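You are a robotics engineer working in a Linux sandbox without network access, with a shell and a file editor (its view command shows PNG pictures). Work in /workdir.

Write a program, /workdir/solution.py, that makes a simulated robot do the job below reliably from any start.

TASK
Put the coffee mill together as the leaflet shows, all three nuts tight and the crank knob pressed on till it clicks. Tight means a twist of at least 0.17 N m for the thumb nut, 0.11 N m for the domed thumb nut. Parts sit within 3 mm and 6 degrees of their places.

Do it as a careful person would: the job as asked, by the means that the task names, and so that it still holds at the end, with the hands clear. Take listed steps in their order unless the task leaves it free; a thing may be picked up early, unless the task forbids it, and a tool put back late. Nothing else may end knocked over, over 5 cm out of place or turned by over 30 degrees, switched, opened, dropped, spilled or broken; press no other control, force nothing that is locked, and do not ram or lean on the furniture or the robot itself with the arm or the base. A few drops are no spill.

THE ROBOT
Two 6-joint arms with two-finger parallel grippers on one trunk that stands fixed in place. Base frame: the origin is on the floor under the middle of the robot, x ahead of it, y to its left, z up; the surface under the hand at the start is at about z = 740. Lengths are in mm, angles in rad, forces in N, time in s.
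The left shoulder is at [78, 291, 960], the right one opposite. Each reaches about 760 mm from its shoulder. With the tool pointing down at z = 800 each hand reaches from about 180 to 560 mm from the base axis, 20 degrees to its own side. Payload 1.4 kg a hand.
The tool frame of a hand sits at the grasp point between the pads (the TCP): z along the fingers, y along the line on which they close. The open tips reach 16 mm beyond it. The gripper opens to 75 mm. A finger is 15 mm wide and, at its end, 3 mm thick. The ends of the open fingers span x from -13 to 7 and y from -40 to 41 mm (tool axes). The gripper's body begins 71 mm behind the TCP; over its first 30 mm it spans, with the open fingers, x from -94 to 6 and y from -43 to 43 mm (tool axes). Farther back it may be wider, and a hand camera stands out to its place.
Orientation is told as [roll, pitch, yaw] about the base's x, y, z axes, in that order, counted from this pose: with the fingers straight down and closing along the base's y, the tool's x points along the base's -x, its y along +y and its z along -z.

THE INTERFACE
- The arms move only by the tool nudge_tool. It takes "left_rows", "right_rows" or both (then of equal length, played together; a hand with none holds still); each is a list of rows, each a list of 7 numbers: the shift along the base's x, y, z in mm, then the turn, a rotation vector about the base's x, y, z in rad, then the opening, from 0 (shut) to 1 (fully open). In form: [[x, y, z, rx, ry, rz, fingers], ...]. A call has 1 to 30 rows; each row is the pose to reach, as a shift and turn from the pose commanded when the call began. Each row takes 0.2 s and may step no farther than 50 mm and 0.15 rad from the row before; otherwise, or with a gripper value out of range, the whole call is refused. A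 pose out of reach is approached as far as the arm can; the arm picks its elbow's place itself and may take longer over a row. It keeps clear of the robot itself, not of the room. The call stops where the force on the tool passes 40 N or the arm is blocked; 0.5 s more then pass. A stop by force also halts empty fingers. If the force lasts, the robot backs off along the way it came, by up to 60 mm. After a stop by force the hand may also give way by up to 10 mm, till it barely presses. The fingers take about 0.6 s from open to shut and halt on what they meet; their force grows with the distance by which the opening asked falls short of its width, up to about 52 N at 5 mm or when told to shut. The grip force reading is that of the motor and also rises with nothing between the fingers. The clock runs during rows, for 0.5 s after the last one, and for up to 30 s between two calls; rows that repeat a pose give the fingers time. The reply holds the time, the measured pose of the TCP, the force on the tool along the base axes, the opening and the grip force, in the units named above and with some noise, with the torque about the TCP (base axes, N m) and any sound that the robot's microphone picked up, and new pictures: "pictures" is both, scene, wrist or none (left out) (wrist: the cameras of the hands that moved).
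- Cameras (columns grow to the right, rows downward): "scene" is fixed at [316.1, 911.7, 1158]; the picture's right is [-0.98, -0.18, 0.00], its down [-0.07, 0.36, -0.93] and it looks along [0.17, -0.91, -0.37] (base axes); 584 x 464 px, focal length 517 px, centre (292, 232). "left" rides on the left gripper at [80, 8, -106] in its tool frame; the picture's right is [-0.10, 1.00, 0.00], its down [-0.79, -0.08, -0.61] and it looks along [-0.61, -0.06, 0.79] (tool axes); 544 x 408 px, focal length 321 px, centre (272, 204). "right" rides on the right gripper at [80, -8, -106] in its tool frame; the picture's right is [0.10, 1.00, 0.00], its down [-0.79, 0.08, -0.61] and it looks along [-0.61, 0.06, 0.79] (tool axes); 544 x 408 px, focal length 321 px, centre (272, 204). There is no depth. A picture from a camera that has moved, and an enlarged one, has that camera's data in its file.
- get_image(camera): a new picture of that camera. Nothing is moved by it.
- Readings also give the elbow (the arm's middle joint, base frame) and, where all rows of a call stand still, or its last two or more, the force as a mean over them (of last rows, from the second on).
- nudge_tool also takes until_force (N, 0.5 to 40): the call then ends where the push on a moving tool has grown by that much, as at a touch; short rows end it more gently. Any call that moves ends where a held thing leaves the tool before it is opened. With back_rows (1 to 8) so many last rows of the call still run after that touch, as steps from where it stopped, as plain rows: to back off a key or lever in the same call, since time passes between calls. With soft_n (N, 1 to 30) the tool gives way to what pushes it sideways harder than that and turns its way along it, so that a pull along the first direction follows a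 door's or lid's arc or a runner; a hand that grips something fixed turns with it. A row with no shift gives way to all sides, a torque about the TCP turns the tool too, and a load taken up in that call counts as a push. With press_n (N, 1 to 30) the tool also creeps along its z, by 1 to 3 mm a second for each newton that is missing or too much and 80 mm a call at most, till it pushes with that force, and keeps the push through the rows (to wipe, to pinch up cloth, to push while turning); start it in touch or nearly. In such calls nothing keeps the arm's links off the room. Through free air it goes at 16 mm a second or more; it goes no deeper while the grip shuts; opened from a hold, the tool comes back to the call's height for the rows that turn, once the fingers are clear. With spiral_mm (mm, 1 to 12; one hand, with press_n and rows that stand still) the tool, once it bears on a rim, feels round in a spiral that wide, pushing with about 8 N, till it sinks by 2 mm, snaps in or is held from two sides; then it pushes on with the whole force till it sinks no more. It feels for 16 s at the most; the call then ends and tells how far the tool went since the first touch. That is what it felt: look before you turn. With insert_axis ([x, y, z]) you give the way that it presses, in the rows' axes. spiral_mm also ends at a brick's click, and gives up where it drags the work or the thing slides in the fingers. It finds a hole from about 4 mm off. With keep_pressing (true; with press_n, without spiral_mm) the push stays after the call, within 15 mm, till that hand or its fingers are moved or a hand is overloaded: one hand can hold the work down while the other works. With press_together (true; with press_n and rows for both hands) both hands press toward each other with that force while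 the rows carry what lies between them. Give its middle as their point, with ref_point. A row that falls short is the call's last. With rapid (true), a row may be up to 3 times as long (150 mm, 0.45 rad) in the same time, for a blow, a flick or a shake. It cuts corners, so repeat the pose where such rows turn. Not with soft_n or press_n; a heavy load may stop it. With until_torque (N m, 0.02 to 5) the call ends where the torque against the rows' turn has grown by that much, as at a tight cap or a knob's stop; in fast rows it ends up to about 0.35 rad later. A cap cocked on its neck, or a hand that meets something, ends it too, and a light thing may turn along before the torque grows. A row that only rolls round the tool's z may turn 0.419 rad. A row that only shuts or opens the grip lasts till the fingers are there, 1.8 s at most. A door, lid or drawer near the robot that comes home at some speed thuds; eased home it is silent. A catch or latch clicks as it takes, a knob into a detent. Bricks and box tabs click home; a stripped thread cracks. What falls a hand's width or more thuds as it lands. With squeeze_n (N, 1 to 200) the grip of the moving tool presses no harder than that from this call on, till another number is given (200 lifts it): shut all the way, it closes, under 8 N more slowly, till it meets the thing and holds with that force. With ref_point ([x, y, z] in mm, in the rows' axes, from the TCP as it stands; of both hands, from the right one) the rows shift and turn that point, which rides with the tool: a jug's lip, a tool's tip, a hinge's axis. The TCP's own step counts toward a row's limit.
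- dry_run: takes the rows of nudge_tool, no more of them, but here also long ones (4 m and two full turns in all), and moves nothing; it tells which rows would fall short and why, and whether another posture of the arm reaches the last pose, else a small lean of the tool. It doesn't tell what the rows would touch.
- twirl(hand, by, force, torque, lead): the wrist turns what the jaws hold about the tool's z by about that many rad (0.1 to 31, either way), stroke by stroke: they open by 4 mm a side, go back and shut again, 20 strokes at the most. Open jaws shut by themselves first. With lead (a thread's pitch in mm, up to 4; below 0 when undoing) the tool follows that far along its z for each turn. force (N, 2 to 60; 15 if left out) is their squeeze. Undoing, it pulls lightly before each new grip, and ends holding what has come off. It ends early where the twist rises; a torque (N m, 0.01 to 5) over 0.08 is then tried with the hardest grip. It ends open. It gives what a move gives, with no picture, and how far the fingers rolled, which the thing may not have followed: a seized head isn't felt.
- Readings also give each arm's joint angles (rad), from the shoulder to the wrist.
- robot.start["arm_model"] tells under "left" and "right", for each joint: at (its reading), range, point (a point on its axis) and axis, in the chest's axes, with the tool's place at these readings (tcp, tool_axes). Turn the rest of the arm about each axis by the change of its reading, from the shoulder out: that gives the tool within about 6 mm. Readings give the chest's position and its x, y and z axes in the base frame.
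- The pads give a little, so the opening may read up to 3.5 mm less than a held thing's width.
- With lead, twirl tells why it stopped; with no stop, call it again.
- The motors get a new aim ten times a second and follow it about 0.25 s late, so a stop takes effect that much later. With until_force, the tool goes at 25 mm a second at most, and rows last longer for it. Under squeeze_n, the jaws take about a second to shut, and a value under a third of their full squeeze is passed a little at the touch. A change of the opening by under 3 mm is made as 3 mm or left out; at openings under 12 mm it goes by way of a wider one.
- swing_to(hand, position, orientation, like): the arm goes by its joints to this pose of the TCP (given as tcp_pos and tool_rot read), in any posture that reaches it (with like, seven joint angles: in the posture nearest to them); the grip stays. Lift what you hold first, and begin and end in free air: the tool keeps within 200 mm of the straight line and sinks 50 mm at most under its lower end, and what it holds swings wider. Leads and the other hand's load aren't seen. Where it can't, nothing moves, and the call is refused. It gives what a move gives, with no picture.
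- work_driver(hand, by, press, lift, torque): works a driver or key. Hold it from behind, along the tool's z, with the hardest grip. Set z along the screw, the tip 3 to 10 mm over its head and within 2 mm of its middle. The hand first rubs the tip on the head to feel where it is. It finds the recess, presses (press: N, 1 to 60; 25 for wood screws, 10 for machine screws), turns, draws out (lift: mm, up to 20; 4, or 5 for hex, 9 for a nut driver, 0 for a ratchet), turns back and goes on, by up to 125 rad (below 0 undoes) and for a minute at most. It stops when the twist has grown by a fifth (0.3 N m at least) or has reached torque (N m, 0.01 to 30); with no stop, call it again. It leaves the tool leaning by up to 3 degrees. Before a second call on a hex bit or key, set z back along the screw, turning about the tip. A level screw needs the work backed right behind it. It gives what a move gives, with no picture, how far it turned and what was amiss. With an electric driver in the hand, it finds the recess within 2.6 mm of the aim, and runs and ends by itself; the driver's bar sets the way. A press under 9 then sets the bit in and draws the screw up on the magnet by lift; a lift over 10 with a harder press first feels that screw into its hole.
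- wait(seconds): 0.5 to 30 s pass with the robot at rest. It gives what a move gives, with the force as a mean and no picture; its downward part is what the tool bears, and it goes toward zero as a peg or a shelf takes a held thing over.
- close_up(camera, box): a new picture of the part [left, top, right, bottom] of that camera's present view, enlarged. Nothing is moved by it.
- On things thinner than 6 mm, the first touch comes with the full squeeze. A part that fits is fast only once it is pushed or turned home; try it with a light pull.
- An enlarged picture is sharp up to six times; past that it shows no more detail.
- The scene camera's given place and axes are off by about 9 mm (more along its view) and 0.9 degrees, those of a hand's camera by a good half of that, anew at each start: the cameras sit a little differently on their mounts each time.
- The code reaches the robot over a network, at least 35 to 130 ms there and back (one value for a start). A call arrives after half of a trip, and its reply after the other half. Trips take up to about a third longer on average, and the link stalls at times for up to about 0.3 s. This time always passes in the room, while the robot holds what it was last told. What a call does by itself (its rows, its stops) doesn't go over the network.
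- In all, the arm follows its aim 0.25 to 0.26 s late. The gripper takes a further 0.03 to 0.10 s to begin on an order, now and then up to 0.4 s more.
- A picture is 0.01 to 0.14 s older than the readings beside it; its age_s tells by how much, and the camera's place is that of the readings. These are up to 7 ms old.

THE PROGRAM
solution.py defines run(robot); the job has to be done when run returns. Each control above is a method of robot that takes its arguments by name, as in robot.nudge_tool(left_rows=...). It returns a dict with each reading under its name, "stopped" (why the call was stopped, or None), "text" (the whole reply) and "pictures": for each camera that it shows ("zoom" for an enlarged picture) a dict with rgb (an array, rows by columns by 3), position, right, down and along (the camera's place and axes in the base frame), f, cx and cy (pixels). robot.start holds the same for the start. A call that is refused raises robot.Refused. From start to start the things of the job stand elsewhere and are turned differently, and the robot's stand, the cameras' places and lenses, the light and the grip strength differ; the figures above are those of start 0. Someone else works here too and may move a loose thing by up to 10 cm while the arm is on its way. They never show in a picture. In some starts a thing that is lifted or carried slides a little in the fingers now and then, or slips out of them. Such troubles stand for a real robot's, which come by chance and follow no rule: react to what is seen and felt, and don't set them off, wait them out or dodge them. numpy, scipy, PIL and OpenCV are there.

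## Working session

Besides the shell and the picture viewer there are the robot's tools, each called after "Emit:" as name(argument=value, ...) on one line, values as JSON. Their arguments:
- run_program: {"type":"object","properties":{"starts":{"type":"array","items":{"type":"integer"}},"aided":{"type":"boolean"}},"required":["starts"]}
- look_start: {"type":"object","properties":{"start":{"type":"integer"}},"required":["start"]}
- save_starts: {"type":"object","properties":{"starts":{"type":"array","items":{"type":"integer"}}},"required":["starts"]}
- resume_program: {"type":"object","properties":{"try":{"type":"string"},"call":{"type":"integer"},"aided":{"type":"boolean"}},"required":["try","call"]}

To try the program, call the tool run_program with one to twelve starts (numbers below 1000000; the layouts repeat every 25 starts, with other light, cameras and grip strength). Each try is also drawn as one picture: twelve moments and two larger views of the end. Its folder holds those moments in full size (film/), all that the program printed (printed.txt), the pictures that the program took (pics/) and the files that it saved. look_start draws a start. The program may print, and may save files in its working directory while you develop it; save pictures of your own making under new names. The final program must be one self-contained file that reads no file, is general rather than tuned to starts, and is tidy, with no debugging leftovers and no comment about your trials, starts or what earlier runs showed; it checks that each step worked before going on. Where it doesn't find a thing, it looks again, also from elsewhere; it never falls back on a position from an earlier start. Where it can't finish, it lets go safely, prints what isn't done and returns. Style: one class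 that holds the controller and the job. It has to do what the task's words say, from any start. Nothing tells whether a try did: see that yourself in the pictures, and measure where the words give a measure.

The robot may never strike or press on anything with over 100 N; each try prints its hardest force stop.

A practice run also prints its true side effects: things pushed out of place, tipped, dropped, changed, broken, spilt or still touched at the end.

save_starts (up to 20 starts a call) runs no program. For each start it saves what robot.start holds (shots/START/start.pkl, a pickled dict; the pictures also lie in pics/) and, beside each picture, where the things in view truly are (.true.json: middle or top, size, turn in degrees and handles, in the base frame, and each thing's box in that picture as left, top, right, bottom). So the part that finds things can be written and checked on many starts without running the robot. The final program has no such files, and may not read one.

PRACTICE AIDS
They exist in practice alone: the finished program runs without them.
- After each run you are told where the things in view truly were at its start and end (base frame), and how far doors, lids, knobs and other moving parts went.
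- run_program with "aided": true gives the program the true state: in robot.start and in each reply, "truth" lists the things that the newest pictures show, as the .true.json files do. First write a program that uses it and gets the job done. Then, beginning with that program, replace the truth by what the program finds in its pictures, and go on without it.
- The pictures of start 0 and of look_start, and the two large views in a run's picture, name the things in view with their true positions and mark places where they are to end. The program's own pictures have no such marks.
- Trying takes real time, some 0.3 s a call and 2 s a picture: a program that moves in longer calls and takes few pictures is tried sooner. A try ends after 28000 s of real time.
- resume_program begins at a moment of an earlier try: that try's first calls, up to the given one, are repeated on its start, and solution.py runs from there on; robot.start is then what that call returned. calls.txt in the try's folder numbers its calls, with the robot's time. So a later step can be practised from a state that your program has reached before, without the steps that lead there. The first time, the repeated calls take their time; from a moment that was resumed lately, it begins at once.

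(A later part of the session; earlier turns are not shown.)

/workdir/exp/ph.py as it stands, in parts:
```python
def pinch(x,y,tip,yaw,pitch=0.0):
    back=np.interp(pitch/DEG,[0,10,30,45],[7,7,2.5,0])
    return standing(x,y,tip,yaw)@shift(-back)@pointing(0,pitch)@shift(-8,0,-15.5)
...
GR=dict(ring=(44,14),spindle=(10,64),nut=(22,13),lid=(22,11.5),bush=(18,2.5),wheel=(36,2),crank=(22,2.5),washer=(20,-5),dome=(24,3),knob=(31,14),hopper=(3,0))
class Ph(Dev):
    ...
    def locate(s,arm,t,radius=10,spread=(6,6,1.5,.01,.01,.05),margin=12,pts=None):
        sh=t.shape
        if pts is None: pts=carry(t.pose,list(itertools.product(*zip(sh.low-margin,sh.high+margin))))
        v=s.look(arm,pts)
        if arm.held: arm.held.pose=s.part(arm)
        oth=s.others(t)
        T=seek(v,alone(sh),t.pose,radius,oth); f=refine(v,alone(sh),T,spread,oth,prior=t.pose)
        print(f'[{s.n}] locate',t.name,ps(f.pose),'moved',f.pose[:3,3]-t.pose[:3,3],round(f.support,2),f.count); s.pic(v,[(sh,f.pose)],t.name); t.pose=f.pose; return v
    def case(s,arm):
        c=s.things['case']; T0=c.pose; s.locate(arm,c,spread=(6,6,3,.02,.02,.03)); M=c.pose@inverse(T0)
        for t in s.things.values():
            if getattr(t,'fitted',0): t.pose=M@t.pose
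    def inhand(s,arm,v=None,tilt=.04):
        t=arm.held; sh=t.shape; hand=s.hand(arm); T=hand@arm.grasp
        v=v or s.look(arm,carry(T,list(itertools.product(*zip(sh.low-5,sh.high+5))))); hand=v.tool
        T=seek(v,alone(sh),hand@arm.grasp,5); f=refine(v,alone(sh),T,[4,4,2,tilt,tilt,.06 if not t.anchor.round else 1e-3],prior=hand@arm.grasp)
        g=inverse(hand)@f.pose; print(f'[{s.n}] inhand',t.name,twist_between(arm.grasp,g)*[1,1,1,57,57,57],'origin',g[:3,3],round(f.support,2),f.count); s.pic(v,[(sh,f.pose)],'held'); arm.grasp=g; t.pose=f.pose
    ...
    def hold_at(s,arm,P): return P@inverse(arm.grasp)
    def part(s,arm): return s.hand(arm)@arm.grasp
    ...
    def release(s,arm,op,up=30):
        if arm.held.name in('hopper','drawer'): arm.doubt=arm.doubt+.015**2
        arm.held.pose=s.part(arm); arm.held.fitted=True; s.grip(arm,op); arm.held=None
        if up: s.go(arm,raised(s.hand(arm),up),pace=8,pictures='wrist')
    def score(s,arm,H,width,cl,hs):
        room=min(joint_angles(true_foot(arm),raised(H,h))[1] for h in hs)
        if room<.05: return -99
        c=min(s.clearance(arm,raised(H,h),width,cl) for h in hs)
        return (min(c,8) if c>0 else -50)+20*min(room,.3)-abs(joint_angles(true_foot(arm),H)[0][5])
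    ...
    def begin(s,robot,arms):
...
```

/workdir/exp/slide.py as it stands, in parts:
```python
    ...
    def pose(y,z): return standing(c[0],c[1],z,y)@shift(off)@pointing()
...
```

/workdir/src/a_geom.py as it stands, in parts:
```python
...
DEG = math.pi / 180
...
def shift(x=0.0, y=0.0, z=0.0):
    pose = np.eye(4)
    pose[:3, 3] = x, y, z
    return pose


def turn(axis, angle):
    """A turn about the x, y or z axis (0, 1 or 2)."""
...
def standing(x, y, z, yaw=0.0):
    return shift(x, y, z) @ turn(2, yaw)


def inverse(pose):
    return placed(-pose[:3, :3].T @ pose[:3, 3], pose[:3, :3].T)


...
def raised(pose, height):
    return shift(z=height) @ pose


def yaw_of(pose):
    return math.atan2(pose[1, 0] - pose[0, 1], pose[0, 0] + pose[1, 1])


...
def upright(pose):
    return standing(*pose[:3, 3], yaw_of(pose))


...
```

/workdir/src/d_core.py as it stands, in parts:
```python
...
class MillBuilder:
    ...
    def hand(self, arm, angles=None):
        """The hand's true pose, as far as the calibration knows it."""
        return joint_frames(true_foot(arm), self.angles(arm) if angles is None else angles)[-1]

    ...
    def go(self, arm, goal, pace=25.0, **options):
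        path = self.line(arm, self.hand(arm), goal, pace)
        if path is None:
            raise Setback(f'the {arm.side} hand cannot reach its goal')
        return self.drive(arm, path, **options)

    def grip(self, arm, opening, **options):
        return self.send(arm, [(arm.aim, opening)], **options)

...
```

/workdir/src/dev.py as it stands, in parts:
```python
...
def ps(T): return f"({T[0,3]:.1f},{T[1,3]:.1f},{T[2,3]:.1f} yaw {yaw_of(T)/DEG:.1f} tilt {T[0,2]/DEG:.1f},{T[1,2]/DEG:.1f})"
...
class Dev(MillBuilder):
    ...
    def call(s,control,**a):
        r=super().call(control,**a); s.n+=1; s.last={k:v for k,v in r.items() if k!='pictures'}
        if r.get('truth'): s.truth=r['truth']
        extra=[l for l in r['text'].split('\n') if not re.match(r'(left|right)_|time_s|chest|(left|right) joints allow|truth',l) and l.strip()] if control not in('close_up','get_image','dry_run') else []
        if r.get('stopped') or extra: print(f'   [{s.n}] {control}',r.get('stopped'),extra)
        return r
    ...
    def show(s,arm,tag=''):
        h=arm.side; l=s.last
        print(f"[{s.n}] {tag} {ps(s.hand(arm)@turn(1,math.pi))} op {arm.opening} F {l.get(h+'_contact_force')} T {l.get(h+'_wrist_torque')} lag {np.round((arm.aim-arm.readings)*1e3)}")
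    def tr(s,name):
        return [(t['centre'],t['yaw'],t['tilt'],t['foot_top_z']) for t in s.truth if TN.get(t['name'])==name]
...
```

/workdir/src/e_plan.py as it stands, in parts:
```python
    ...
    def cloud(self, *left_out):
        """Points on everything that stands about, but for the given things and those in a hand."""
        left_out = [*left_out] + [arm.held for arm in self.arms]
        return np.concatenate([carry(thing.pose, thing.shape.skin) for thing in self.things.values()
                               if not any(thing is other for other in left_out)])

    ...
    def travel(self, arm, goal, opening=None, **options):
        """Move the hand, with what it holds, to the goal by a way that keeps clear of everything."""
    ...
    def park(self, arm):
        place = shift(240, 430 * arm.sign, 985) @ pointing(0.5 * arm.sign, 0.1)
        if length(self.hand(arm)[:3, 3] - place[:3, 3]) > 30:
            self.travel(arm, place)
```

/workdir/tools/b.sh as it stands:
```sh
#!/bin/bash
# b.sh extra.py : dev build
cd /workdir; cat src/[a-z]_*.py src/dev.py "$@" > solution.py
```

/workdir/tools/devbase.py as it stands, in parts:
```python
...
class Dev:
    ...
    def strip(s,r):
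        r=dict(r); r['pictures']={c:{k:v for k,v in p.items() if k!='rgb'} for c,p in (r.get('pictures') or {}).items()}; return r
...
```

Emit:
resume_program(try="034_start15", call=278, aided=true)

```text
start 15: the program ran to its end; ended at 531 s after 34 calls; force stops 0; side effects: none; picture: runs/036_start15/film.png
truly, at the start (base frame, mm): coffee mill case middle [403.0, 215.0, 794.0], turned -95.0 degrees; mill drawer middle [371.0, 45.0, 763.0], turned 80.0 degrees; grinding ring middle [530.0, 189.0, 752.0], turned 108.0 degrees; spindle middle [540.0, -4.0, 813.0], turned -69.0 degrees; hopper middle [543.0, 479.0, 760.0], turned -166.0 degrees; hopper lid middle [304.0, 375.0, 751.0], turned -161.0 degrees; bush middle [563.0, 85.0, 745.0], turned 85.0 degrees; setting wheel middle [254.0, 221.0, 744.0], turned -103.0 degrees; crank middle [233.0, 494.0, 750.0], turned 94.0 degrees; washer middle [492.0, -23.0, 774.0], turned -69.0 degrees; thumb nut middle [572.0, 265.0, 752.0], turned 134.0 degrees; thumb nut middle [287.0, 130.0, 752.0], turned 139.0 degrees; domed thumb nut middle [227.0, 63.0, 751.0], turned -16.0 degrees; crank knob middle [478.0, 75.0, 757.0], turned -169.0 degrees; bamboo peg middle [315.0, -105.0, 790.0], turned -90.0 degrees; bamboo peg middle [315.0, -149.0, 790.0], turned -90.0 degrees
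truly, at the end (base frame, mm): coffee mill case middle [403.0, 216.0, 794.0], turned -95.0 degrees; mill drawer middle [308.0, 22.0, 763.0], turned 79.0 degrees; hopper middle [404.0, 216.0, 850.0], turned 85.0 degrees; hopper lid middle [403.0, 215.0, 875.0], turned 175.0 degrees; bush middle [403.0, 215.0, 891.0], turned 86.0 degrees; setting wheel middle [403.0, 214.0, 900.0], turned -34.0 degrees; crank middle [394.0, 173.0, 911.0], turned -101.0 degrees; washer middle [402.0, 213.0, 916.0], turned -177.0 degrees; thumb nut middle [572.0, 265.0, 752.0], turned 134.0 degrees; thumb nut middle [287.0, 130.0, 752.0], turned 139.0 degrees; domed thumb nut middle [403.0, 213.0, 929.0], turned 21.0 degrees; crank knob middle [385.0, 129.0, 919.0], turned 158.0 degrees; bamboo peg middle [357.0, -105.0, 790.0], turned -90.0 degrees; bamboo peg middle [399.0, -105.0, 790.0], turned -90.0 degrees; bamboo peg middle [315.0, -105.0, 790.0], turned -90.0 degrees; bamboo peg middle [441.0, -105.0, 790.0], turned -90.0 degrees
', 'text', 'time_s', 'chest position', 'chest axes', 'truth', 'pictures']
pinched
   ('knob', [([386.0, 130.0, 921.0], 159.0, 4, [903.0, 939.0])])
   ('dome', [([403.0, 214.0, 929.0], 22.0, 1, [917.0, 941.0])])
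   ('crank', [([394.0, 173.0, 912.0], -101.0, 4, [898.0, 926.0])])
   ('lid', [([403.0, 215.0, 875.0], 175.0, 0, [864.0, 886.0])])
[304] pinch 200 (383.1,116.9,923.5 yaw -11.9 tilt -12.4,-55.7) op 39.6 F [-3.1, -4.0, 2.6] T [0.07, -0.04, -0.02] lag [  4.  17. -12.   3.  -3.  -4.]
56.7 ['stopped', 'text', 'time_s', 'chest position', 'chest axes', 'truth', 'pictures']
pinched
   ('knob', [([386.0, 130.0, 921.0], 159.0, 4, [903.0, 939.0])])
   ('dome', [([403.0, 214.0, 929.0], 22.0, 1, [917.0, 941.0])])
   ('crank', [([394.0, 173.0, 912.0], -101.0, 4, [898.0, 926.0])])
   ('lid', [([403.0, 215.0, 875.0], 175.0, 0, [864.0, 886.0])])
time_s: 518.5
left_tcp_pos: [326.6, 208.9, 1008.0]
left_tool_rot: [0.019, -0.25, -0.625]
left_contact_force: [3.6, -2.6, 1.0]
left_mean force: [3.37, -2.44, 1.83]
left_wrist_torque: [0.04, -0.07, 0.05]
left_opening: 47.6
left_grasp_force: 0.0
left_joint angles: [0.342, -0.024, 0.0, 1.726, 1.196, 1.52, -0.274]
left_elbow: [72.9, 295.0, 1223.9]
right_tcp_pos: [381.5, 118.3, 918.8]
right_tool_rot: [1.471, 0.005, -0.218]
right_contact_force: [-3.1, -4.0, 2.6]
right_mean force: [-3.89, -3.56, 2.68]
right_wrist_torque: [0.07, -0.04, -0.02]
right_opening: 39.6
right_grasp_force: 56.7
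right_joint angles: [0.646, 0.742, 0.0, 2.054, -1.094, 0.867, 1.491]
right_elbow: [217.9, -181.2, 1155.1]
right joints allow a turn about the tool's z of: [0.524, -3.491]
chest position: [-0.1, -0.0, 959.9]
chest axes: [[1.0, 0.0, 0.0], [0.0, 1.0, 0.0], [0.0, 0.0, 1.0]]
free
   ('knob', [([386.0, 129.0, 919.0], 159.0, 5, [901.0, 938.0])])
   ('dome', [([402.0, 213.0, 929.0], 21.0, 1, [917.0, 941.0])])
   ('crank', [([394.0, 173.0, 911.0], -101.0, 5, [896.0, 926.0])])
   ('lid', [([403.0, 215.0, 875.0], 175.0, 0, [864.0, 886.0])])
lifted
   ('knob', [([386.0, 131.0, 924.0], 158.0, 2, [906.0, 941.0])])
   ('dome', [([403.0, 215.0, 929.0], 21.0, 1, [918.0, 941.0])])
   ('crank', [([394.0, 174.0, 913.0], -101.0, 2, [901.0, 926.0])])
   ('lid', [([403.0, 215.0, 875.0], 175.0, 0, [864.0, 886.0])])
free
   ('knob', [([385.0, 129.0, 919.0], 158.0, 6, [900.0, 937.0])])
   ('dome', [([403.0, 213.0, 929.0], 21.0, 1, [918.0, 941.0])])
   ('crank', [([394.0, 173.0, 911.0], -101.0, 6, [895.0, 926.0])])
   ('lid', [([403.0, 215.0, 875.0], 175.0, 0, [864.0, 886.0])])
```

```bash
cd /workdir; grep -v '^$' runs/036_start15/printed.txt | cut -c1-600 | tail -100
```

```text
[([394.0, 173.0, 912.0], -102.0, 4, [897.0, 926.0])]
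plan knob (np.float64(13.58477969635641), 'left', 13, 255)
[282] locate knob (468.6,76.5,741.1 yaw -169.1 tilt -0.4,0.2) moved [-2.69  0.33  1.09] 0.86 93
   at grasp [-0.11 -0.06  0.34  0.08  0.15  0.04]
[285] gripped (466.8,76.4,772.0 yaw -4.1 tilt -12.9,0.9) op 28.4 F [4.0, -0.8, 4.2] T [0.02, 0.13, 0.04] lag [-6. 18. 13. -9. 10. -9.]
[287] inhand knob [ 1.76 -0.42  0.99  0.06  0.7  -0.02] origin [ 6.96 -0.22 31.52] 0.77 171
[289] inhand knob [ 0.06 -0.13 -0.24  0.78 -1.78 -0.19] origin [ 7.02 -0.35 31.27] 0.93 147
[290] locate crank (394.5,214.1,905.3 yaw -102.4 tilt -0.4,-4.0) moved [-0.73  0.01  0.33] 0.78 298
[([394.0, 173.0, 912.0], -102.0, 4, [897.0, 926.0])] [([387.0, 130.0, 963.0], 161.0, 1, [946.0, 980.0])] [376.24 130.34 920.45]
[292]  (376.3,130.7,946.3 yaw -34.2 tilt -10.3,6.1) op 28.4 F [0.6, 1.2, 2.9] T [-0.04, 0.07, -0.03] lag [-10.  19.  10. -10.  14.   9.]
on
   ('knob', [([386.0, 129.0, 921.0], 159.0, 5, [902.0, 939.0])])
   ('dome', [([402.0, 213.0, 929.0], 21.0, 1, [917.0, 941.0])])
   ('crank', [([394.0, 173.0, 911.0], -101.0, 5, [896.0, 926.0])])
   ('lid', [([403.0, 215.0, 875.0], 175.0, 0, [864.0, 886.0])])
84 -45 -90 0.36 44.8 | 84 -45 90 0.2 32.2 | 84 -30 -90 0.21 42.9 | 84 -30 90 0.16 36.7 | 84 -15 -90 0.15 45.9 | 84 -15 90 0.22 45.9 | 84 0 -90 0.2 47.9 | 84 0 90 0.37 48.8 | 84 15 -90 0.35 47.2 | 84 15 90 0.43 47.2 | 84 30 -90 0.09 39.0 | 84 30 90 0.17 42.5 | 90 -45 -90 0.1 41.6 | 90 -45 90 -0.07 29.3 | 90 -30 -90 -0.03 39.3 | 90 -30 90 -0.09 32.8 | 90 -15 -90 -0.1 41.4 | 90 -15 90 -0.03 41.4 | 90 0 -90 -0.07 45.0 | 90 0 90 0.1 45.0 | 90 15 -90 0.02 42.7 | 90 15 90 0.26 42.7 | 90 30 -90 0.15 34.5 | 90 30 90 0.14 39.6 | 84 0 90
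CHECKPOINT side at call 297
(404.7,214.8,743.8 yaw -94.1 tilt -0.9,-0.4) 0.7747035573122529
around
   ('knob', [([386.0, 129.0, 921.0], 159.0, 5, [902.0, 939.0])])
   ('dome', [([402.0, 213.0, 929.0], 21.0, 1, [917.0, 941.0])])
   ('crank', [([394.0, 173.0, 911.0], -101.0, 5, [896.0, 926.0])])
   ('lid', [([403.0, 215.0, 875.0], 175.0, 0, [864.0, 886.0])])
[301] pinch 15 (383.3,117.0,924.1 yaw -11.8 tilt -12.5,-55.7) op 41.0 F [-3.7, -2.8, 3.8] T [0.09, -0.05, -0.02] lag [  4.  16. -11.   9.  -3.  -3.]
12.5 ['stopped', 'text', 'time_s', 'chest position', 'chest axes', 'truth', 'pictures']
pinched
   ('knob', [([386.0, 129.0, 922.0], 159.0, 4, [904.0, 940.0])])
   ('dome', [([403.0, 214.0, 929.0], 21.0, 1, [917.0, 941.0])])
   ('crank', [([394.0, 173.0, 912.0], -101.0, 4, [898.0, 926.0])])
   ('lid', [([403.0, 215.0, 875.0], 175.0, 0, [864.0, 886.0])])
   [302] nudge_tool None ['heard: snap']
[302] pinch 25 (383.0,116.8,923.4 yaw -11.9 tilt -12.4,-55.7) op 39.8 F [-4.4, -3.0, 2.6] T [0.06, -0.06, 0.02] lag [  4.  17. -12.   3.  -3.  -4.]
22.8 ['stopped', 'text', 'time_s', 'chest position', 'chest axes', 'heard', 'truth', 'pictures']
pinched
   ('knob', [([386.0, 130.0, 921.0], 159.0, 4, [903.0, 939.0])])
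   ('dome', [([403.0, 214.0, 929.0], 21.0, 1, [917.0, 941.0])])
   ('crank', [([394.0, 173.0, 912.0], -101.0, 4, [897.0, 926.0])])
   ('lid', [([403.0, 215.0, 875.0], 175.0, 0, [864.0, 886.0])])
[303] pinch 35 (383.1,116.8,923.4 yaw -11.9 tilt -12.4,-55.7) op 39.8 F [-3.4, -2.9, 2.6] T [0.02, -0.03, 0.0] lag [  4.  17. -12.   3.  -3.  -4.]
34.2 ['stopped', 'text', 'time_s', 'chest position', 'chest axes', 'truth', 'pictures']
pinched
   ('knob', [([386.0, 130.0, 921.0], 159.0, 4, [903.0, 939.0])])
   ('dome', [([403.0, 214.0, 929.0], 22.0, 1, [917.0, 941.0])])
   ('crank', [([394.0, 173.0, 912.0], -101.0, 4, [898.0, 926.0])])
   ('lid', [([403.0, 215.0, 875.0], 175.0, 0, [864.0, 886.0])])
[304] pinch 200 (383.1,116.9,923.5 yaw -11.9 tilt -12.4,-55.7) op 39.6 F [-3.1, -4.0, 2.6] T [0.07, -0.04, -0.02] lag [  4.  17. -12.   3.  -3.  -4.]
56.7 ['stopped', 'text', 'time_s', 'chest position', 'chest axes', 'truth', 'pictures']
pinched
   ('knob', [([386.0, 130.0, 921.0], 159.0, 4, [903.0, 939.0])])
   ('dome', [([403.0, 214.0, 929.0], 22.0, 1, [917.0, 941.0])])
   ('crank', [([394.0, 173.0, 912.0], -101.0, 4, [898.0, 926.0])])
   ('lid', [([403.0, 215.0, 875.0], 175.0, 0, [864.0, 886.0])])
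time_s: 518.5
left_tcp_pos: [326.6, 208.9, 1008.0]
left_tool_rot: [0.019, -0.25, -0.625]
left_contact_force: [3.6, -2.6, 1.0]
left_mean force: [3.37, -2.44, 1.83]
left_wrist_torque: [0.04, -0.07, 0.05]
left_opening: 47.6
left_grasp_force: 0.0
left_joint angles: [0.342, -0.024, 0.0, 1.726, 1.196, 1.52, -0.274]
left_elbow: [72.9, 295.0, 1223.9]
right_tcp_pos: [381.5, 118.3, 918.8]
right_tool_rot: [1.471, 0.005, -0.218]
right_contact_force: [-3.1, -4.0, 2.6]
right_mean force: [-3.89, -3.56, 2.68]
right_wrist_torque: [0.07, -0.04, -0.02]
right_opening: 39.6
right_grasp_force: 56.7
right_joint angles: [0.646, 0.742, 0.0, 2.054, -1.094, 0.867, 1.491]
right_elbow: [217.9, -181.2, 1155.1]
right joints allow a turn about the tool's z of: [0.524, -3.491]
chest position: [-0.1, -0.0, 959.9]
chest axes: [[1.0, 0.0, 0.0], [0.0, 1.0, 0.0], [0.0, 0.0, 1.0]]
free
   ('knob', [([386.0, 129.0, 919.0], 159.0, 5, [901.0, 938.0])])
   ('dome', [([402.0, 213.0, 929.0], 21.0, 1, [917.0, 941.0])])
   ('crank', [([394.0, 173.0, 911.0], -101.0, 5, [896.0, 926.0])])
   ('lid', [([403.0, 215.0, 875.0], 175.0, 0, [864.0, 886.0])])
lifted
   ('knob', [([386.0, 131.0, 924.0], 158.0, 2, [906.0, 941.0])])
   ('dome', [([403.0, 215.0, 929.0], 21.0, 1, [918.0, 941.0])])
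   ('crank', [([394.0, 174.0, 913.0], -101.0, 2, [901.0, 926.0])])
   ('lid', [([403.0, 215.0, 875.0], 175.0, 0, [864.0, 886.0])])
free
   ('knob', [([385.0, 129.0, 919.0], 158.0, 6, [900.0, 937.0])])
   ('dome', [([403.0, 213.0, 929.0], 21.0, 1, [918.0, 941.0])])
   ('crank', [([394.0, 173.0, 911.0], -101.0, 6, [895.0, 926.0])])
   ('lid', [([403.0, 215.0, 875.0], 175.0, 0, [864.0, 886.0])])
```

```bash
cd /workdir
cat > exp/p20.py <<'EOF'
def run(robot):
    s=Ph(robot); L,R=s.arms; T=s.things; t0=time.time()
    s.begin(robot,[R,L]); case=T['case']; print('cal done',s.last['time_s'],time.time()-t0)
    cl=s.cloud(case); best=[]
    for w in range(4):
        for f in (0,180):
            for p in (0,10,20,30):
                Gc=turn(2,w*90*DEG)@shift(0,43.5,0)@pinch(0,0,81,f*DEG,p*DEG)
                best.append((min(s.score(L,case.pose@turn(2,d)@Gc,60,cl,(0,50)) for d in (0,.6))-.1*p,w,f,p,Gc))
    b=max(best,key=lambda o:o[0]); print(b[:4]); Gc=b[4]
    try:
        s.travel(L,raised(case.pose@Gc,45),opening=60); s.case(L); case.pose=upright(case.pose)
        s.go(L,raised(case.pose@Gc,20),pace=8); s.go(L,case.pose@Gc,pace=4,rest=3); s.show(L,'at'); s.grip(L,0,squeeze_n=200); s.show(L,'gripped')
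        L.held=case; L.grasp=inverse(s.hand(L))@case.pose; P=case.pose.copy(); L.doubt=L.doubt+.015**2
        for h in (15,30,50):
            s.go(L,s.hold_at(L,raised(P,h)),pace=5,rest=3,pictures='wrist'); s.show(L,f'lift {h}'); print('  ',ps(s.part(L)),s.tr('case'))
        Q=P@turn(2,.6)
        s.go(L,s.hold_at(L,raised(Q,50)),pace=10,rest=3,pictures='wrist'); s.show(L,'turned'); print('  ',ps(s.part(L)),s.tr('case'))
        for h in (10,0,-10,-20):
            s.go(L,s.hold_at(L,raised(Q,h)),pace=4,touching=True,rest=3,pictures='wrist'); s.show(L,f'down {h}'); print('  ',ps(s.part(L)),s.tr('case'))
        L.doubt=L.doubt+.015**2; s.release(L,60,40); print('  ',s.tr('case')); case.fitted=False
    except Setback as e: print('SETBACK',e)
    used=L
    for name in ('ring','nut','nut2','lid','bush','wheel','dome','knob','crank'):
        if name not in T: continue
        t=T[name]; kind=name.strip('2'); width,tip=GR[kind]; cl=s.cloud(t)
        opts=[(s.score(a,t.pose@pinch(0,0,tip,y*DEG,p*DEG),width+16,cl,(0,150))-abs(p-13)*.1,a.side,y,p) for a in s.arms for p in (13,25) for y in (range(0,360,30) if kind!='crank' else (0,180))]
        sc,side,y,p=max(opts); a=s.arms[side=='right']
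        if sc<0 or t.pose[1,3]<-120: print('skip',name); continue
        try:
            if a is not used: s.park(used)
            used=a; Gp=pinch(0,0,tip,y*DEG,p*DEG); P0=t.pose.copy()
            s.travel(a,raised(t.pose@Gp,45),opening=width+16); s.locate(a,t,radius=12); print('   truth',s.tr(kind))
            t.pose=standing(*t.pose[:3,3],yaw_of(P0) if t.anchor.round else yaw_of(t.pose)); P=t.pose.copy()
            s.go(a,raised(P@Gp,20),pace=8); s.go(a,P@Gp,pace=4); s.grip(a,0,squeeze_n=200); o0=a.opening; a.held=t; a.grasp=inverse(s.hand(a))@P
            if o0<width-5: print('MISSED',name,o0); a.held=None; s.grip(a,width+16); s.go(a,raised(P@Gp,60)); continue
            for Q in (raised(P,40),raised(P,140),shift(-50,40*a.sign,150)@P,raised(P,140),raised(P,40)):
                r=s.go(a,s.hold_at(a,Q),pace=15)
                if r['stopped'] or a.opening<o0-2: break
            if r['stopped'] or a.opening<o0-2:
                s.call('wait',seconds=1.5); s.call('get_image',camera=a.side); print('LOST',name,s.last.get('time_s'),ps(s.part(a)),a.opening,s.tr(kind)); s.call('get_image',camera='scene'); print('   ',s.tr(kind)); a.held=None; s.grip(a,50); continue
            s.inhand(a,tilt=.15); print('CARRIED',name,o0,a.opening,s.tr(kind))
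            s.go(a,s.hold_at(a,raised(P,0)),pace=5,touching=True); s.release(a,width+16,0); t.fitted=False; s.go(a,raised(s.hand(a),45),pace=10)
        except Setback as e: print('SETBACK',name,e); a.held=None; s.grip(a,50)
    print('done',time.time()-t0)
EOF
tools/b.sh exp/ph.py exp/slide.py exp/p20.py
```

```text
(no output)
```

Emit:
run_program(starts=[31,32,33,34], aided=true)

```text
start 31: the program ran to its end; ended at 218 s after 105 calls; force stops 0; side effects: none; picture: runs/037_start31/film.png
truly, at the start (base frame, mm): coffee mill case middle [424.0, 48.0, 794.0], turned -99.0 degrees; mill drawer middle [282.0, 70.0, 763.0], turned 1.0 degrees; grinding ring middle [364.0, -97.0, 752.0], turned -122.0 degrees; spindle middle [481.0, -217.0, 813.0], turned -74.0 degrees; hopper middle [499.0, 235.0, 760.0], turned 103.0 degrees; hopper lid middle [350.0, 195.0, 751.0], turned -172.0 degrees; bush middle [280.0, -45.0, 745.0], turned -95.0 degrees; setting wheel middle [549.0, -71.0, 744.0], turned 52.0 degrees; crank middle [255.0, 224.0, 750.0], turned -108.0 degrees; washer middle [431.0, -231.0, 774.0], turned -74.0 degrees; thumb nut middle [251.0, -290.0, 752.0], turned -105.0 degrees; thumb nut middle [452.0, -69.0, 752.0], turned 134.0 degrees; domed thumb nut middle [340.0, -201.0, 751.0], turned 164.0 degrees; crank knob middle [279.0, -188.0, 757.0], turned 19.0 degrees; bamboo peg middle [315.0, -305.0, 790.0], turned -90.0 degrees; bamboo peg middle [357.0, -305.0, 790.0], turned -90.0 degrees
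truly, at the end (base frame, mm): coffee mill case middle [427.0, 45.0, 794.0], turned -64.0 degrees; mill drawer middle [282.0, 70.0, 763.0], turned 1.0 degrees; grinding ring middle [363.0, -101.0, 752.0], turned -122.0 degrees; spindle middle [481.0, -217.0, 813.0], turned -74.0 degrees; hopper middle [499.0, 235.0, 760.0], turned 103.0 degrees; hopper lid middle [349.0, 195.0, 751.0], turned -172.0 degrees; bush middle [269.0, -128.0, 745.0], turned -83.0 degrees; setting wheel middle [552.0, -74.0, 744.0], turned 51.0 degrees; crank middle [251.0, 227.0, 750.0], turned -108.0 degrees; washer middle [431.0, -231.0, 774.0], turned -74.0 degrees; thumb nut middle [251.0, -290.0, 752.0], turned -105.0 degrees; domed thumb nut middle [340.0, -201.0, 751.0], turned 164.0 degrees; crank knob middle [279.0, -188.0, 757.0], turned 19.0 degrees; bamboo peg middle [315.0, -349.0, 790.0], turned -90.0 degrees; bamboo peg middle [357.0, -349.0, 790.0], turned -90.0 degrees; bamboo peg middle [315.0, -305.0, 790.0], turned -90.0 degrees
, 852.0])]
[21] down -10 (385.9,27.2,836.4 yaw -64.3 tilt -0.4,-0.5) op 42.5 F [3.6, -4.5, 2.7] T [-0.44, -0.11, -0.02] lag [ 12.  27.  43. -38.   4. -17.]
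   (426.7,45.9,742.2 yaw -64.5 tilt -0.7,0.2) [([427.0, 44.0, 794.0], -64.0, 0, [740.0, 849.0])]
[22] down -20 (385.4,27.8,835.7 yaw -64.3 tilt -0.6,-0.4) op 42.5 F [3.2, -3.3, 6.6] T [-0.05, 0.28, 0.04] lag [ 13.  47.  46. -58. -19. -18.]
   (426.5,46.4,741.6 yaw -64.5 tilt -0.9,0.3) [([427.0, 45.0, 794.0], -64.0, 0, [740.0, 848.0])]
   [([427.0, 45.0, 794.0], -64.0, 0, [740.0, 848.0])]
[27] locate ring (362.0,-99.7,738.9 yaw -122.5 tilt 0.5,0.3) moved [-1.71 -1.02 -1.11] 0.94 512
   truth [([364.0, -97.0, 752.0], -122.0, 0, [740.0, 764.0])]
[36] inhand ring [-0.22  0.25 -1.42  0.1   0.73 -0.02] origin [ 4.75 -0.02 29.  ] 0.94 640
CARRIED ring 43.2 43.2 [([362.0, -100.0, 790.0], -122.0, 1, [777.0, 802.0])]
skip nut
[41] locate nut2 (450.4,-69.8,739.1 yaw 133.5 tilt 0.0,-0.2) moved [-1.46  0.72 -0.92] 0.93 238
   truth [([251.0, -290.0, 752.0], -105.0, 0, [740.0, 764.0]), ([452.0, -69.0, 752.0], 134.0, 0, [740.0, 764.0])]
[50] inhand nut2 [ 1.47 -0.84 -1.97  0.13  1.93 -0.06] origin [12.49 -0.1  26.99] 0.99 297
CARRIED nut2 20.9 20.9 [([251.0, -290.0, 752.0], -105.0, 0, [740.0, 764.0]), ([453.0, -74.0, 790.0], 134.0, 1, [778.0, 802.0])]
[56] locate lid (350.2,196.1,739.8 yaw -172.3 tilt 0.6,-0.2) moved [ 0.38  2.18 -0.2 ] 0.86 385
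   truth [([350.0, 195.0, 751.0], -172.0, 0, [740.0, 762.0])]
[65] inhand lid [ 1.   -0.13  0.31  0.09  0.59 -0.02] origin [ 6.03  0.15 29.24] 0.9 376
CARRIED lid 20.9 20.9 [([346.0, 199.0, 788.0], -171.0, 1, [776.0, 800.0])]
[71] locate bush (286.8,-37.9,740.5 yaw -95.8 tilt 0.0,0.0) moved [6.58 7.92 0.51] 0.0 216
   truth [([269.0, -128.0, 745.0], -83.0, 0, [740.0, 750.0])]
MISSED bush 0.0
[78] locate wheel (548.2,-72.1,739.6 yaw 52.0 tilt -0.2,-0.0) moved [-0.82  0.67 -0.39] 0.88 267
   truth [([549.0, -71.0, 744.0], 52.0, 0, [740.0, 748.0])]
[87] inhand wheel [ 1.81 -1.09 -1.5   0.26 -0.31 -0.12] origin [ 8.9  -0.11 19.1 ] 0.93 427
CARRIED wheel 34.6 34.6 [([545.0, -73.0, 779.0], 52.0, 1, [775.0, 784.0])]
skip dome
skip knob
[93] locate crank (268.8,263.2,739.4 yaw -107.8 tilt -0.4,0.1) moved [ 1.39  0.51 -0.55] 0.97 350
   truth [([255.0, 224.0, 750.0], -108.0, 0, [740.0, 761.0])]
[102] inhand crank [ 1.78  0.28 -1.09  0.45 -0.65  0.46] origin [ 3.87 -0.1  17.79] 0.96 356
CARRIED crank 20.9 20.9 [([252.0, 224.0, 788.0], -108.0, 0, [778.0, 799.0])]
done 237.13830709457397

start 32: the program ran to its end; ended at 251 s after 125 calls; force stops 0; side effects: none; picture: runs/037_start32/film.png
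truly, at the start (base frame, mm): coffee mill case middle [510.0, 56.0, 794.0], turned -103.0 degrees; mill drawer middle [308.0, 51.0, 763.0], turned 3.0 degrees; grinding ring middle [323.0, -171.0, 752.0], turned 58.0 degrees; spindle middle [535.0, -157.0, 813.0], turned -77.0 degrees; hopper middle [495.0, 234.0, 760.0], turned 92.0 degrees; hopper lid middle [351.0, 254.0, 751.0], turned -144.0 degrees; bush middle [393.0, -46.0, 745.0], turned -121.0 degrees; setting wheel middle [380.0, 7.0, 744.0], turned 180.0 degrees; crank middle [261.0, 264.0, 750.0], turned -86.0 degrees; washer middle [484.0, -169.0, 774.0], turned -77.0 degrees; thumb nut middle [258.0, -157.0, 752.0], turned 174.0 degrees; thumb nut middle [479.0, -88.0, 752.0], turned 8.0 degrees; domed thumb nut middle [387.0, 133.0, 751.0], turned -134.0 degrees; crank knob middle [397.0, -112.0, 757.0], turned -3.0 degrees; bamboo peg middle [315.0, -255.0, 790.0], turned -90.0 degrees; bamboo peg middle [357.0, -255.0, 790.0], turned -90.0 degrees
truly, at the end (base frame, mm): coffee mill case middle [506.0, 57.0, 794.0], turned -68.0 degrees; mill drawer middle [308.0, 51.0, 763.0], turned 3.0 degrees; grinding ring middle [323.0, -171.0, 752.0], turned 58.0 degrees; spindle middle [535.0, -157.0, 813.0], turned -77.0 degrees; hopper middle [495.0, 234.0, 760.0], turned 92.0 degrees; hopper lid middle [349.0, 253.0, 751.0], turned -144.0 degrees; bush middle [397.0, -49.0, 745.0], turned -121.0 degrees; setting wheel middle [380.0, 6.0, 744.0], turned -180.0 degrees; crank middle [260.0, 266.0, 750.0], turned -86.0 degrees; washer middle [484.0, -169.0, 774.0], turned -77.0 degrees; thumb nut middle [258.0, -157.0, 752.0], turned 174.0 degrees; thumb nut middle [481.0, -93.0, 752.0], turned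 7.0 degrees; crank knob middle [394.0, -116.0, 757.0], turned -2.0 degrees; bamboo rail middle [265.0, -505.0, 751.0], turned -90.0 degrees; bamboo peg middle [315.0, -299.0, 790.0], turned -90.0 degrees; bamboo rail middle [323.0, -505.0, 751.0], turned -90.0 degrees
.0, 794.0], -68.0, 0, [740.0, 848.0])]
   [([506.0, 57.0, 794.0], -68.0, 0, [740.0, 848.0])]
skip ring
skip nut
[24] locate nut2 (480.4,-88.3,739.2 yaw 9.3 tilt 0.1,-0.0) moved [ 0.79 -3.79 -0.85] 0.9 207
   truth [([258.0, -157.0, 752.0], 174.0, 0, [740.0, 764.0]), ([479.0, -88.0, 752.0], 8.0, 0, [740.0, 764.0])]
[33] inhand nut2 [ 0.39 -0.78 -0.86  0.25  0.91 -0.12] origin [10.49 -0.23 28.8 ] 0.97 260
CARRIED nut2 20.7 20.7 [([258.0, -157.0, 752.0], 174.0, 0, [740.0, 764.0]), ([481.0, -92.0, 789.0], 8.0, 0, [777.0, 802.0])]
[39] locate lid (345.2,258.5,739.6 yaw -142.8 tilt 0.5,-0.2) moved [-1.25  0.93 -0.44] 0.86 438
   truth [([351.0, 254.0, 751.0], -144.0, 0, [740.0, 762.0])]
[48] inhand lid [ 0.92  1.05  0.38  0.07  0.39 -0.02] origin [ 5.26  0.   28.68] 0.9 374
CARRIED lid 21.1 21.1 [([349.0, 256.0, 792.0], -144.0, 1, [780.0, 803.0])]
[54] locate bush (394.4,-45.5,739.6 yaw -122.1 tilt 0.1,0.1) moved [ 1.82 -3.31 -0.39] 0.99 213
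   truth [([393.0, -46.0, 745.0], -121.0, 0, [740.0, 750.0])]
[63] inhand bush [-2.42 -1.82 -0.15  0.95 -0.19 -0.22] origin [ 0.33 -0.23 20.29] 0.95 251
CARRIED bush 16.7 16.7 [([397.0, -51.0, 785.0], -121.0, 1, [780.0, 790.0])]
[69] locate wheel (378.0,10.8,739.1 yaw 178.8 tilt -0.0,0.3) moved [-0.81  0.45 -0.86] 0.9 232
   truth [([380.0, 7.0, 744.0], 180.0, 0, [740.0, 748.0])]
[78] inhand wheel [ 1.42  0.52 -0.32  0.28 -0.49 -0.13] origin [ 6.55 -0.04 19.11] 0.95 366
CARRIED wheel 34.8 34.8 [([377.0, 9.0, 782.0], -180.0, 0, [778.0, 786.0])]
[83] locate dome (383.1,137.0,739.2 yaw -135.2 tilt 0.1,0.2) moved [-5.3   1.85 -0.77] 0.91 250
   truth [([387.0, 133.0, 751.0], -134.0, 0, [740.0, 763.0])]
[92] inhand dome [ 1.81  0.8  -1.03 -0.12  0.71  0.06] origin [ 7.1   0.02 18.69] 0.92 265
CARRIED dome 23.0 23.0 [([384.0, 133.0, 790.0], -134.0, 1, [779.0, 802.0])]
[98] locate knob (393.4,-109.7,740.8 yaw -3.5 tilt -0.1,-0.1) moved [-3.69 -0.86  0.82] 0.7 108
   truth [([397.0, -112.0, 757.0], -3.0, 0, [740.0, 773.0])]
[107] inhand knob [ 0.4  -1.36  0.27  2.01  3.77 -0.46] origin [ 5.58 -0.97 31.13] 0.84 175
CARRIED knob 28.9 28.9 [([394.0, -114.0, 797.0], -1.0, 2, [780.0, 815.0])]
[113] locate crank (251.6,309.7,740.0 yaw -85.6 tilt 0.2,-0.2) moved [-6.46  4.16 -0.03] 0.89 423
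   truth [([261.0, 264.0, 750.0], -86.0, 0, [740.0, 761.0])]
[122] inhand crank [ 0.88 -0.2   0.74  0.21 -0.06 -0.29] origin [ 3.02 -0.19 20.65] 0.86 479
CARRIED crank 20.7 20.7 [([258.0, 264.0, 789.0], -86.0, 0, [779.0, 800.0])]
done 269.4523992538452

start 33: the program ran to its end; ended at 217 s after 107 calls; force stops 0; side effects: none; picture: runs/037_start33/film.png
truly, at the start (base frame, mm): coffee mill case middle [479.0, 80.0, 794.0], turned -94.0 degrees; mill drawer middle [318.0, 94.0, 763.0], turned -144.0 degrees; grinding ring middle [416.0, -49.0, 752.0], turned -160.0 degrees; spindle middle [610.0, -76.0, 813.0], turned -78.0 degrees; hopper middle [563.0, 370.0, 760.0], turned 52.0 degrees; hopper lid middle [400.0, 300.0, 751.0], turned -177.0 degrees; bush middle [598.0, 60.0, 745.0], turned 42.0 degrees; setting wheel middle [306.0, -74.0, 744.0], turned 10.0 degrees; crank middle [296.0, 301.0, 750.0], turned -101.0 degrees; washer middle [559.0, -86.0, 774.0], turned -78.0 degrees; thumb nut middle [559.0, 193.0, 752.0], turned -34.0 degrees; thumb nut middle [633.0, 14.0, 752.0], turned 1.0 degrees; domed thumb nut middle [515.0, -151.0, 751.0], turned 15.0 degrees; crank knob middle [336.0, 206.0, 757.0], turned 160.0 degrees; bamboo peg middle [365.0, -205.0, 790.0], turned -90.0 degrees; bamboo peg middle [407.0, -205.0, 790.0], turned -90.0 degrees
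truly, at the end (base frame, mm): coffee mill case middle [475.0, 84.0, 794.0], turned -59.0 degrees; mill drawer middle [318.0, 94.0, 763.0], turned -144.0 degrees; grinding ring middle [418.0, -43.0, 752.0], turned -167.0 degrees; hopper middle [563.0, 370.0, 760.0], turned 52.0 degrees; hopper lid middle [400.0, 300.0, 751.0], turned -177.0 degrees; setting wheel middle [306.0, -78.0, 744.0], turned 10.0 degrees; crank middle [293.0, 302.0, 750.0], turned -100.0 degrees; thumb nut middle [633.0, 14.0, 752.0], turned 1.0 degrees; crank knob middle [337.0, 208.0, 757.0], turned 160.0 degrees; bamboo rail middle [315.0, -455.0, 751.0], turned -90.0 degrees; bamboo rail middle [373.0, -455.0, 751.0], turned -90.0 degrees; bamboo peg middle [365.0, -249.0, 790.0], turned -90.0 degrees; bamboo peg middle [407.0, -249.0, 790.0], turned -90.0 degrees; bamboo peg middle [365.0, -205.0, 790.0], turned -90.0 degrees; bamboo peg middle [449.0, -249.0, 790.0], turned -90.0 degrees; bamboo peg middle [407.0, -205.0, 790.0], turned -90.0 degrees
15.   9.]
   (461.7,79.1,739.7 yaw -60.2 tilt 0.3,-0.4) [([475.0, 85.0, 794.0], -59.0, 0, [740.0, 848.0])]
   [([475.0, 84.0, 794.0], -59.0, 0, [740.0, 848.0])]
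[25] locate ring (400.7,-54.2,740.0 yaw -160.5 tilt 0.6,0.6) moved [ 0.65 -1.48 -0.01] 0.94 471
   truth [([416.0, -49.0, 752.0], -160.0, 0, [740.0, 764.0])]
   [30] nudge_tool stopped in row 6 (right hand): the held thing left the tool; the commanded pose is now the measured one ['stopped in row 6 (right hand): the held thing left the tool; the commanded pose is now the measured one']
LOST ring None (401.9,-54.1,851.1 yaw -160.5 tilt -0.5,-0.2) 0.0 [([418.0, -43.0, 752.0], -167.0, 0, [740.0, 764.0])]
    [([418.0, -43.0, 752.0], -167.0, 0, [740.0, 764.0])]
[37] locate nut (546.1,187.8,738.1 yaw -33.6 tilt -0.2,0.3) moved [-1.31  0.36 -1.88] 0.91 237
   truth [([559.0, 193.0, 752.0], -34.0, 0, [740.0, 764.0]), ([633.0, 14.0, 752.0], 1.0, 0, [740.0, 764.0])]
[46] inhand nut [-0.03  2.03 -0.72  1.16  1.45 -0.54] origin [11.95 -0.2  28.81] 1.0 296
CARRIED nut 21.0 21.0 [([559.0, 194.0, 789.0], -33.0, 2, [777.0, 801.0]), ([633.0, 14.0, 752.0], 1.0, 0, [740.0, 764.0])]
skip nut2
[51] locate lid (388.8,296.6,740.6 yaw -177.6 tilt 0.4,-0.3) moved [-1.17 -1.01  0.58] 0.91 446
   truth [([400.0, 300.0, 751.0], -177.0, 0, [740.0, 762.0])]
[60] inhand lid [ 1.47  1.24  1.22 -0.38  0.58  0.09] origin [ 6.78  0.41 29.72] 0.94 449
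CARRIED lid 21.0 21.0 [([398.0, 301.0, 789.0], -177.0, 1, [778.0, 801.0])]
skip bush
[66] locate wheel (290.6,-79.9,740.6 yaw 10.0 tilt -0.3,0.1) moved [-15.42  -5.86   0.64] 0.95 272
   truth [([306.0, -74.0, 744.0], 10.0, 0, [740.0, 748.0])]
[75] inhand wheel [-0.46  0.42 -0.69  0.17 -0.54 -0.04] origin [ 2.62  0.1  18.99] 0.93 318
CARRIED wheel 34.9 34.9 [([305.0, -77.0, 783.0], 10.0, 0, [779.0, 787.0])]
skip dome
[81] locate knob (321.5,206.2,741.9 yaw 159.4 tilt -0.3,-0.1) moved [-2.45  1.07  1.86] 0.83 127
   truth [([336.0, 206.0, 757.0], 160.0, 0, [740.0, 773.0])]
[90] inhand knob [ 1.05  1.98  0.73 -0.64 -1.25  0.14] origin [ 6.34  0.37 31.16] 0.85 194
CARRIED knob 28.6 28.6 [([335.0, 209.0, 796.0], 160.0, 1, [779.0, 813.0])]
[95] locate crank (292.7,341.2,738.8 yaw -102.1 tilt -0.1,0.4) moved [-11.21  -0.65  -1.23] 0.91 344
   truth [([296.0, 301.0, 750.0], -101.0, 0, [740.0, 761.0])]
[104] inhand crank [ 0.16  0.2  -0.95  0.34  0.01 -0.29] origin [ 2.27 -0.05 18.66] 0.94 365
CARRIED crank 20.8 20.8 [([292.0, 301.0, 790.0], -100.0, 0, [779.0, 801.0])]
done 238.39033031463623

start 34: the program ran to its end; ended at 188 s after 95 calls; force stops 0; side effects: none; picture: runs/037_start34/film.png
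truly, at the start (base frame, mm): coffee mill case middle [480.0, 124.0, 794.0], turned -91.0 degrees; mill drawer middle [336.0, 138.0, 763.0], turned 3.0 degrees; grinding ring middle [390.0, 2.0, 752.0], turned -173.0 degrees; spindle middle [615.0, -95.0, 813.0], turned -68.0 degrees; hopper middle [578.0, 280.0, 760.0], turned 2.0 degrees; hopper lid middle [366.0, 281.0, 751.0], turned -109.0 degrees; bush middle [321.0, -74.0, 745.0], turned 145.0 degrees; setting wheel middle [395.0, -88.0, 744.0], turned -99.0 degrees; crank middle [461.0, 365.0, 750.0], turned 95.0 degrees; washer middle [567.0, -114.0, 774.0], turned -68.0 degrees; thumb nut middle [484.0, -127.0, 752.0], turned -135.0 degrees; thumb nut middle [620.0, -29.0, 752.0], turned -36.0 degrees; domed thumb nut middle [618.0, 21.0, 751.0], turned -75.0 degrees; crank knob middle [331.0, -143.0, 757.0], turned 97.0 degrees; bamboo peg middle [365.0, -205.0, 790.0], turned -90.0 degrees; bamboo peg middle [407.0, -205.0, 790.0], turned -90.0 degrees
truly, at the end (base frame, mm): coffee mill case middle [475.0, 128.0, 794.0], turned -56.0 degrees; grinding ring middle [389.0, 5.0, 752.0], turned -174.0 degrees; spindle middle [615.0, -95.0, 813.0], turned -68.0 degrees; hopper middle [578.0, 280.0, 760.0], turned 2.0 degrees; hopper lid middle [365.0, 281.0, 751.0], turned -110.0 degrees; bush middle [320.0, -73.0, 745.0], turned 145.0 degrees; setting wheel middle [394.0, -87.0, 744.0], turned -99.0 degrees; crank middle [461.0, 364.0, 750.0], turned 95.0 degrees; washer middle [567.0, -114.0, 774.0], turned -68.0 degrees; thumb nut middle [484.0, -127.0, 752.0], turned -135.0 degrees; thumb nut middle [620.0, -29.0, 752.0], turned -36.0 degrees; domed thumb nut middle [618.0, 21.0, 751.0], turned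 -75.0 degrees; crank knob middle [331.0, -143.0, 757.0], turned 97.0 degrees; bamboo rail middle [315.0, -455.0, 751.0], turned -90.0 degrees; bamboo rail middle [373.0, -455.0, 751.0], turned -90.0 degrees; bamboo peg middle [365.0, -249.0, 790.0], turned -90.0 degrees
0, 130.0, 799.0], -57.0, 2, [742.0, 855.0])]
[19] down 0 (447.5,163.7,842.3 yaw 33.8 tilt -7.6,-7.1) op 41.8 F [3.4, -1.0, 2.0] T [0.17, 0.13, -0.04] lag [  6.  23.  16. -41. -26.   5.]
   (472.1,130.5,742.3 yaw -56.0 tilt 0.8,-1.4) [([475.0, 129.0, 794.0], -56.0, 0, [740.0, 848.0])]
[20] down -10 (447.5,163.7,841.8 yaw 33.8 tilt -7.6,-7.0) op 41.8 F [6.3, -3.6, 6.6] T [0.4, 0.31, 0.08] lag [  6.  38.  32. -70. -25.  -8.]
   (472.3,130.4,741.9 yaw -56.0 tilt 0.7,-1.3) [([475.0, 129.0, 794.0], -56.0, 0, [740.0, 848.0])]
[21] down -20 (447.7,163.6,841.6 yaw 33.8 tilt -8.0,-6.9) op 42.2 F [5.7, 0.0, 11.1] T [0.13, 0.36, 0.17] lag [ -8.  58.  40. -91. -26.  -7.]
   (473.0,130.1,741.9 yaw -56.0 tilt 0.4,-1.2) [([475.0, 129.0, 794.0], -56.0, 0, [740.0, 848.0])]
   [([475.0, 128.0, 794.0], -56.0, 0, [740.0, 848.0])]
[25] locate ring (388.3,4.0,739.0 yaw -173.7 tilt 0.3,-0.4) moved [-0.71  2.14 -0.98] 0.96 448
   truth [([390.0, 2.0, 752.0], -173.0, 0, [740.0, 764.0])]
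[34] inhand ring [ 0.98  0.98  0.13 -0.04  0.89  0.01] origin [ 7.04 -0.13 30.79] 0.94 585
CARRIED ring 42.8 42.8 [([389.0, 6.0, 788.0], -173.0, 1, [776.0, 801.0])]
skip nut
skip nut2
[39] locate lid (361.2,282.1,740.7 yaw -108.4 tilt 0.3,-0.2) moved [-0.59  1.75  0.66] 0.89 436
   truth [([366.0, 281.0, 751.0], -109.0, 0, [740.0, 762.0])]
[48] inhand lid [ 0.98  0.26  0.72 -0.16  0.42  0.04] origin [ 4.86  0.05 28.37] 0.94 448
CARRIED lid 21.1 21.1 [([362.0, 282.0, 788.0], -110.0, 1, [777.0, 800.0])]
[54] locate bush (316.7,-75.5,739.8 yaw 144.5 tilt 0.1,-0.3) moved [-3.29 -0.05 -0.18] 0.99 254
   truth [([321.0, -74.0, 745.0], 145.0, 0, [740.0, 750.0])]
[63] inhand bush [ 1.32  0.2  -1.01 -0.82 -0.47  0.19] origin [ 4.13  0.04 18.93] 0.96 284
CARRIED bush 16.7 16.7 [([319.0, -75.0, 785.0], 145.0, 0, [780.0, 790.0])]
[68] locate wheel (389.9,-87.2,739.6 yaw -99.7 tilt 0.2,-0.1) moved [-4.78  0.81 -0.36] 0.88 252
   truth [([395.0, -88.0, 744.0], -99.0, 0, [740.0, 748.0])]
[77] inhand wheel [ 0.23 -0.44 -0.64 -0.65 -0.27  0.15] origin [ 3.05 -0.01 18.61] 0.95 310
CARRIED wheel 34.7 34.7 [([393.0, -87.0, 783.0], -99.0, 1, [779.0, 788.0])]
skip dome
skip knob
[83] locate crank (459.8,325.3,738.7 yaw 95.5 tilt -0.4,-0.2) moved [ 0.18  1.4  -1.3 ] 0.95 330
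   truth [([461.0, 365.0, 750.0], 95.0, 0, [740.0, 761.0])]
[92] inhand crank [ 0.65 -0.34 -1.1  -1.48  1.12  1.46] origin [ 2.12 -0.08 18.82] 0.94 349
CARRIED crank 20.7 20.7 [([458.0, 366.0, 788.0], 94.0, 1, [777.0, 799.0])]
done 207.03046131134033
```

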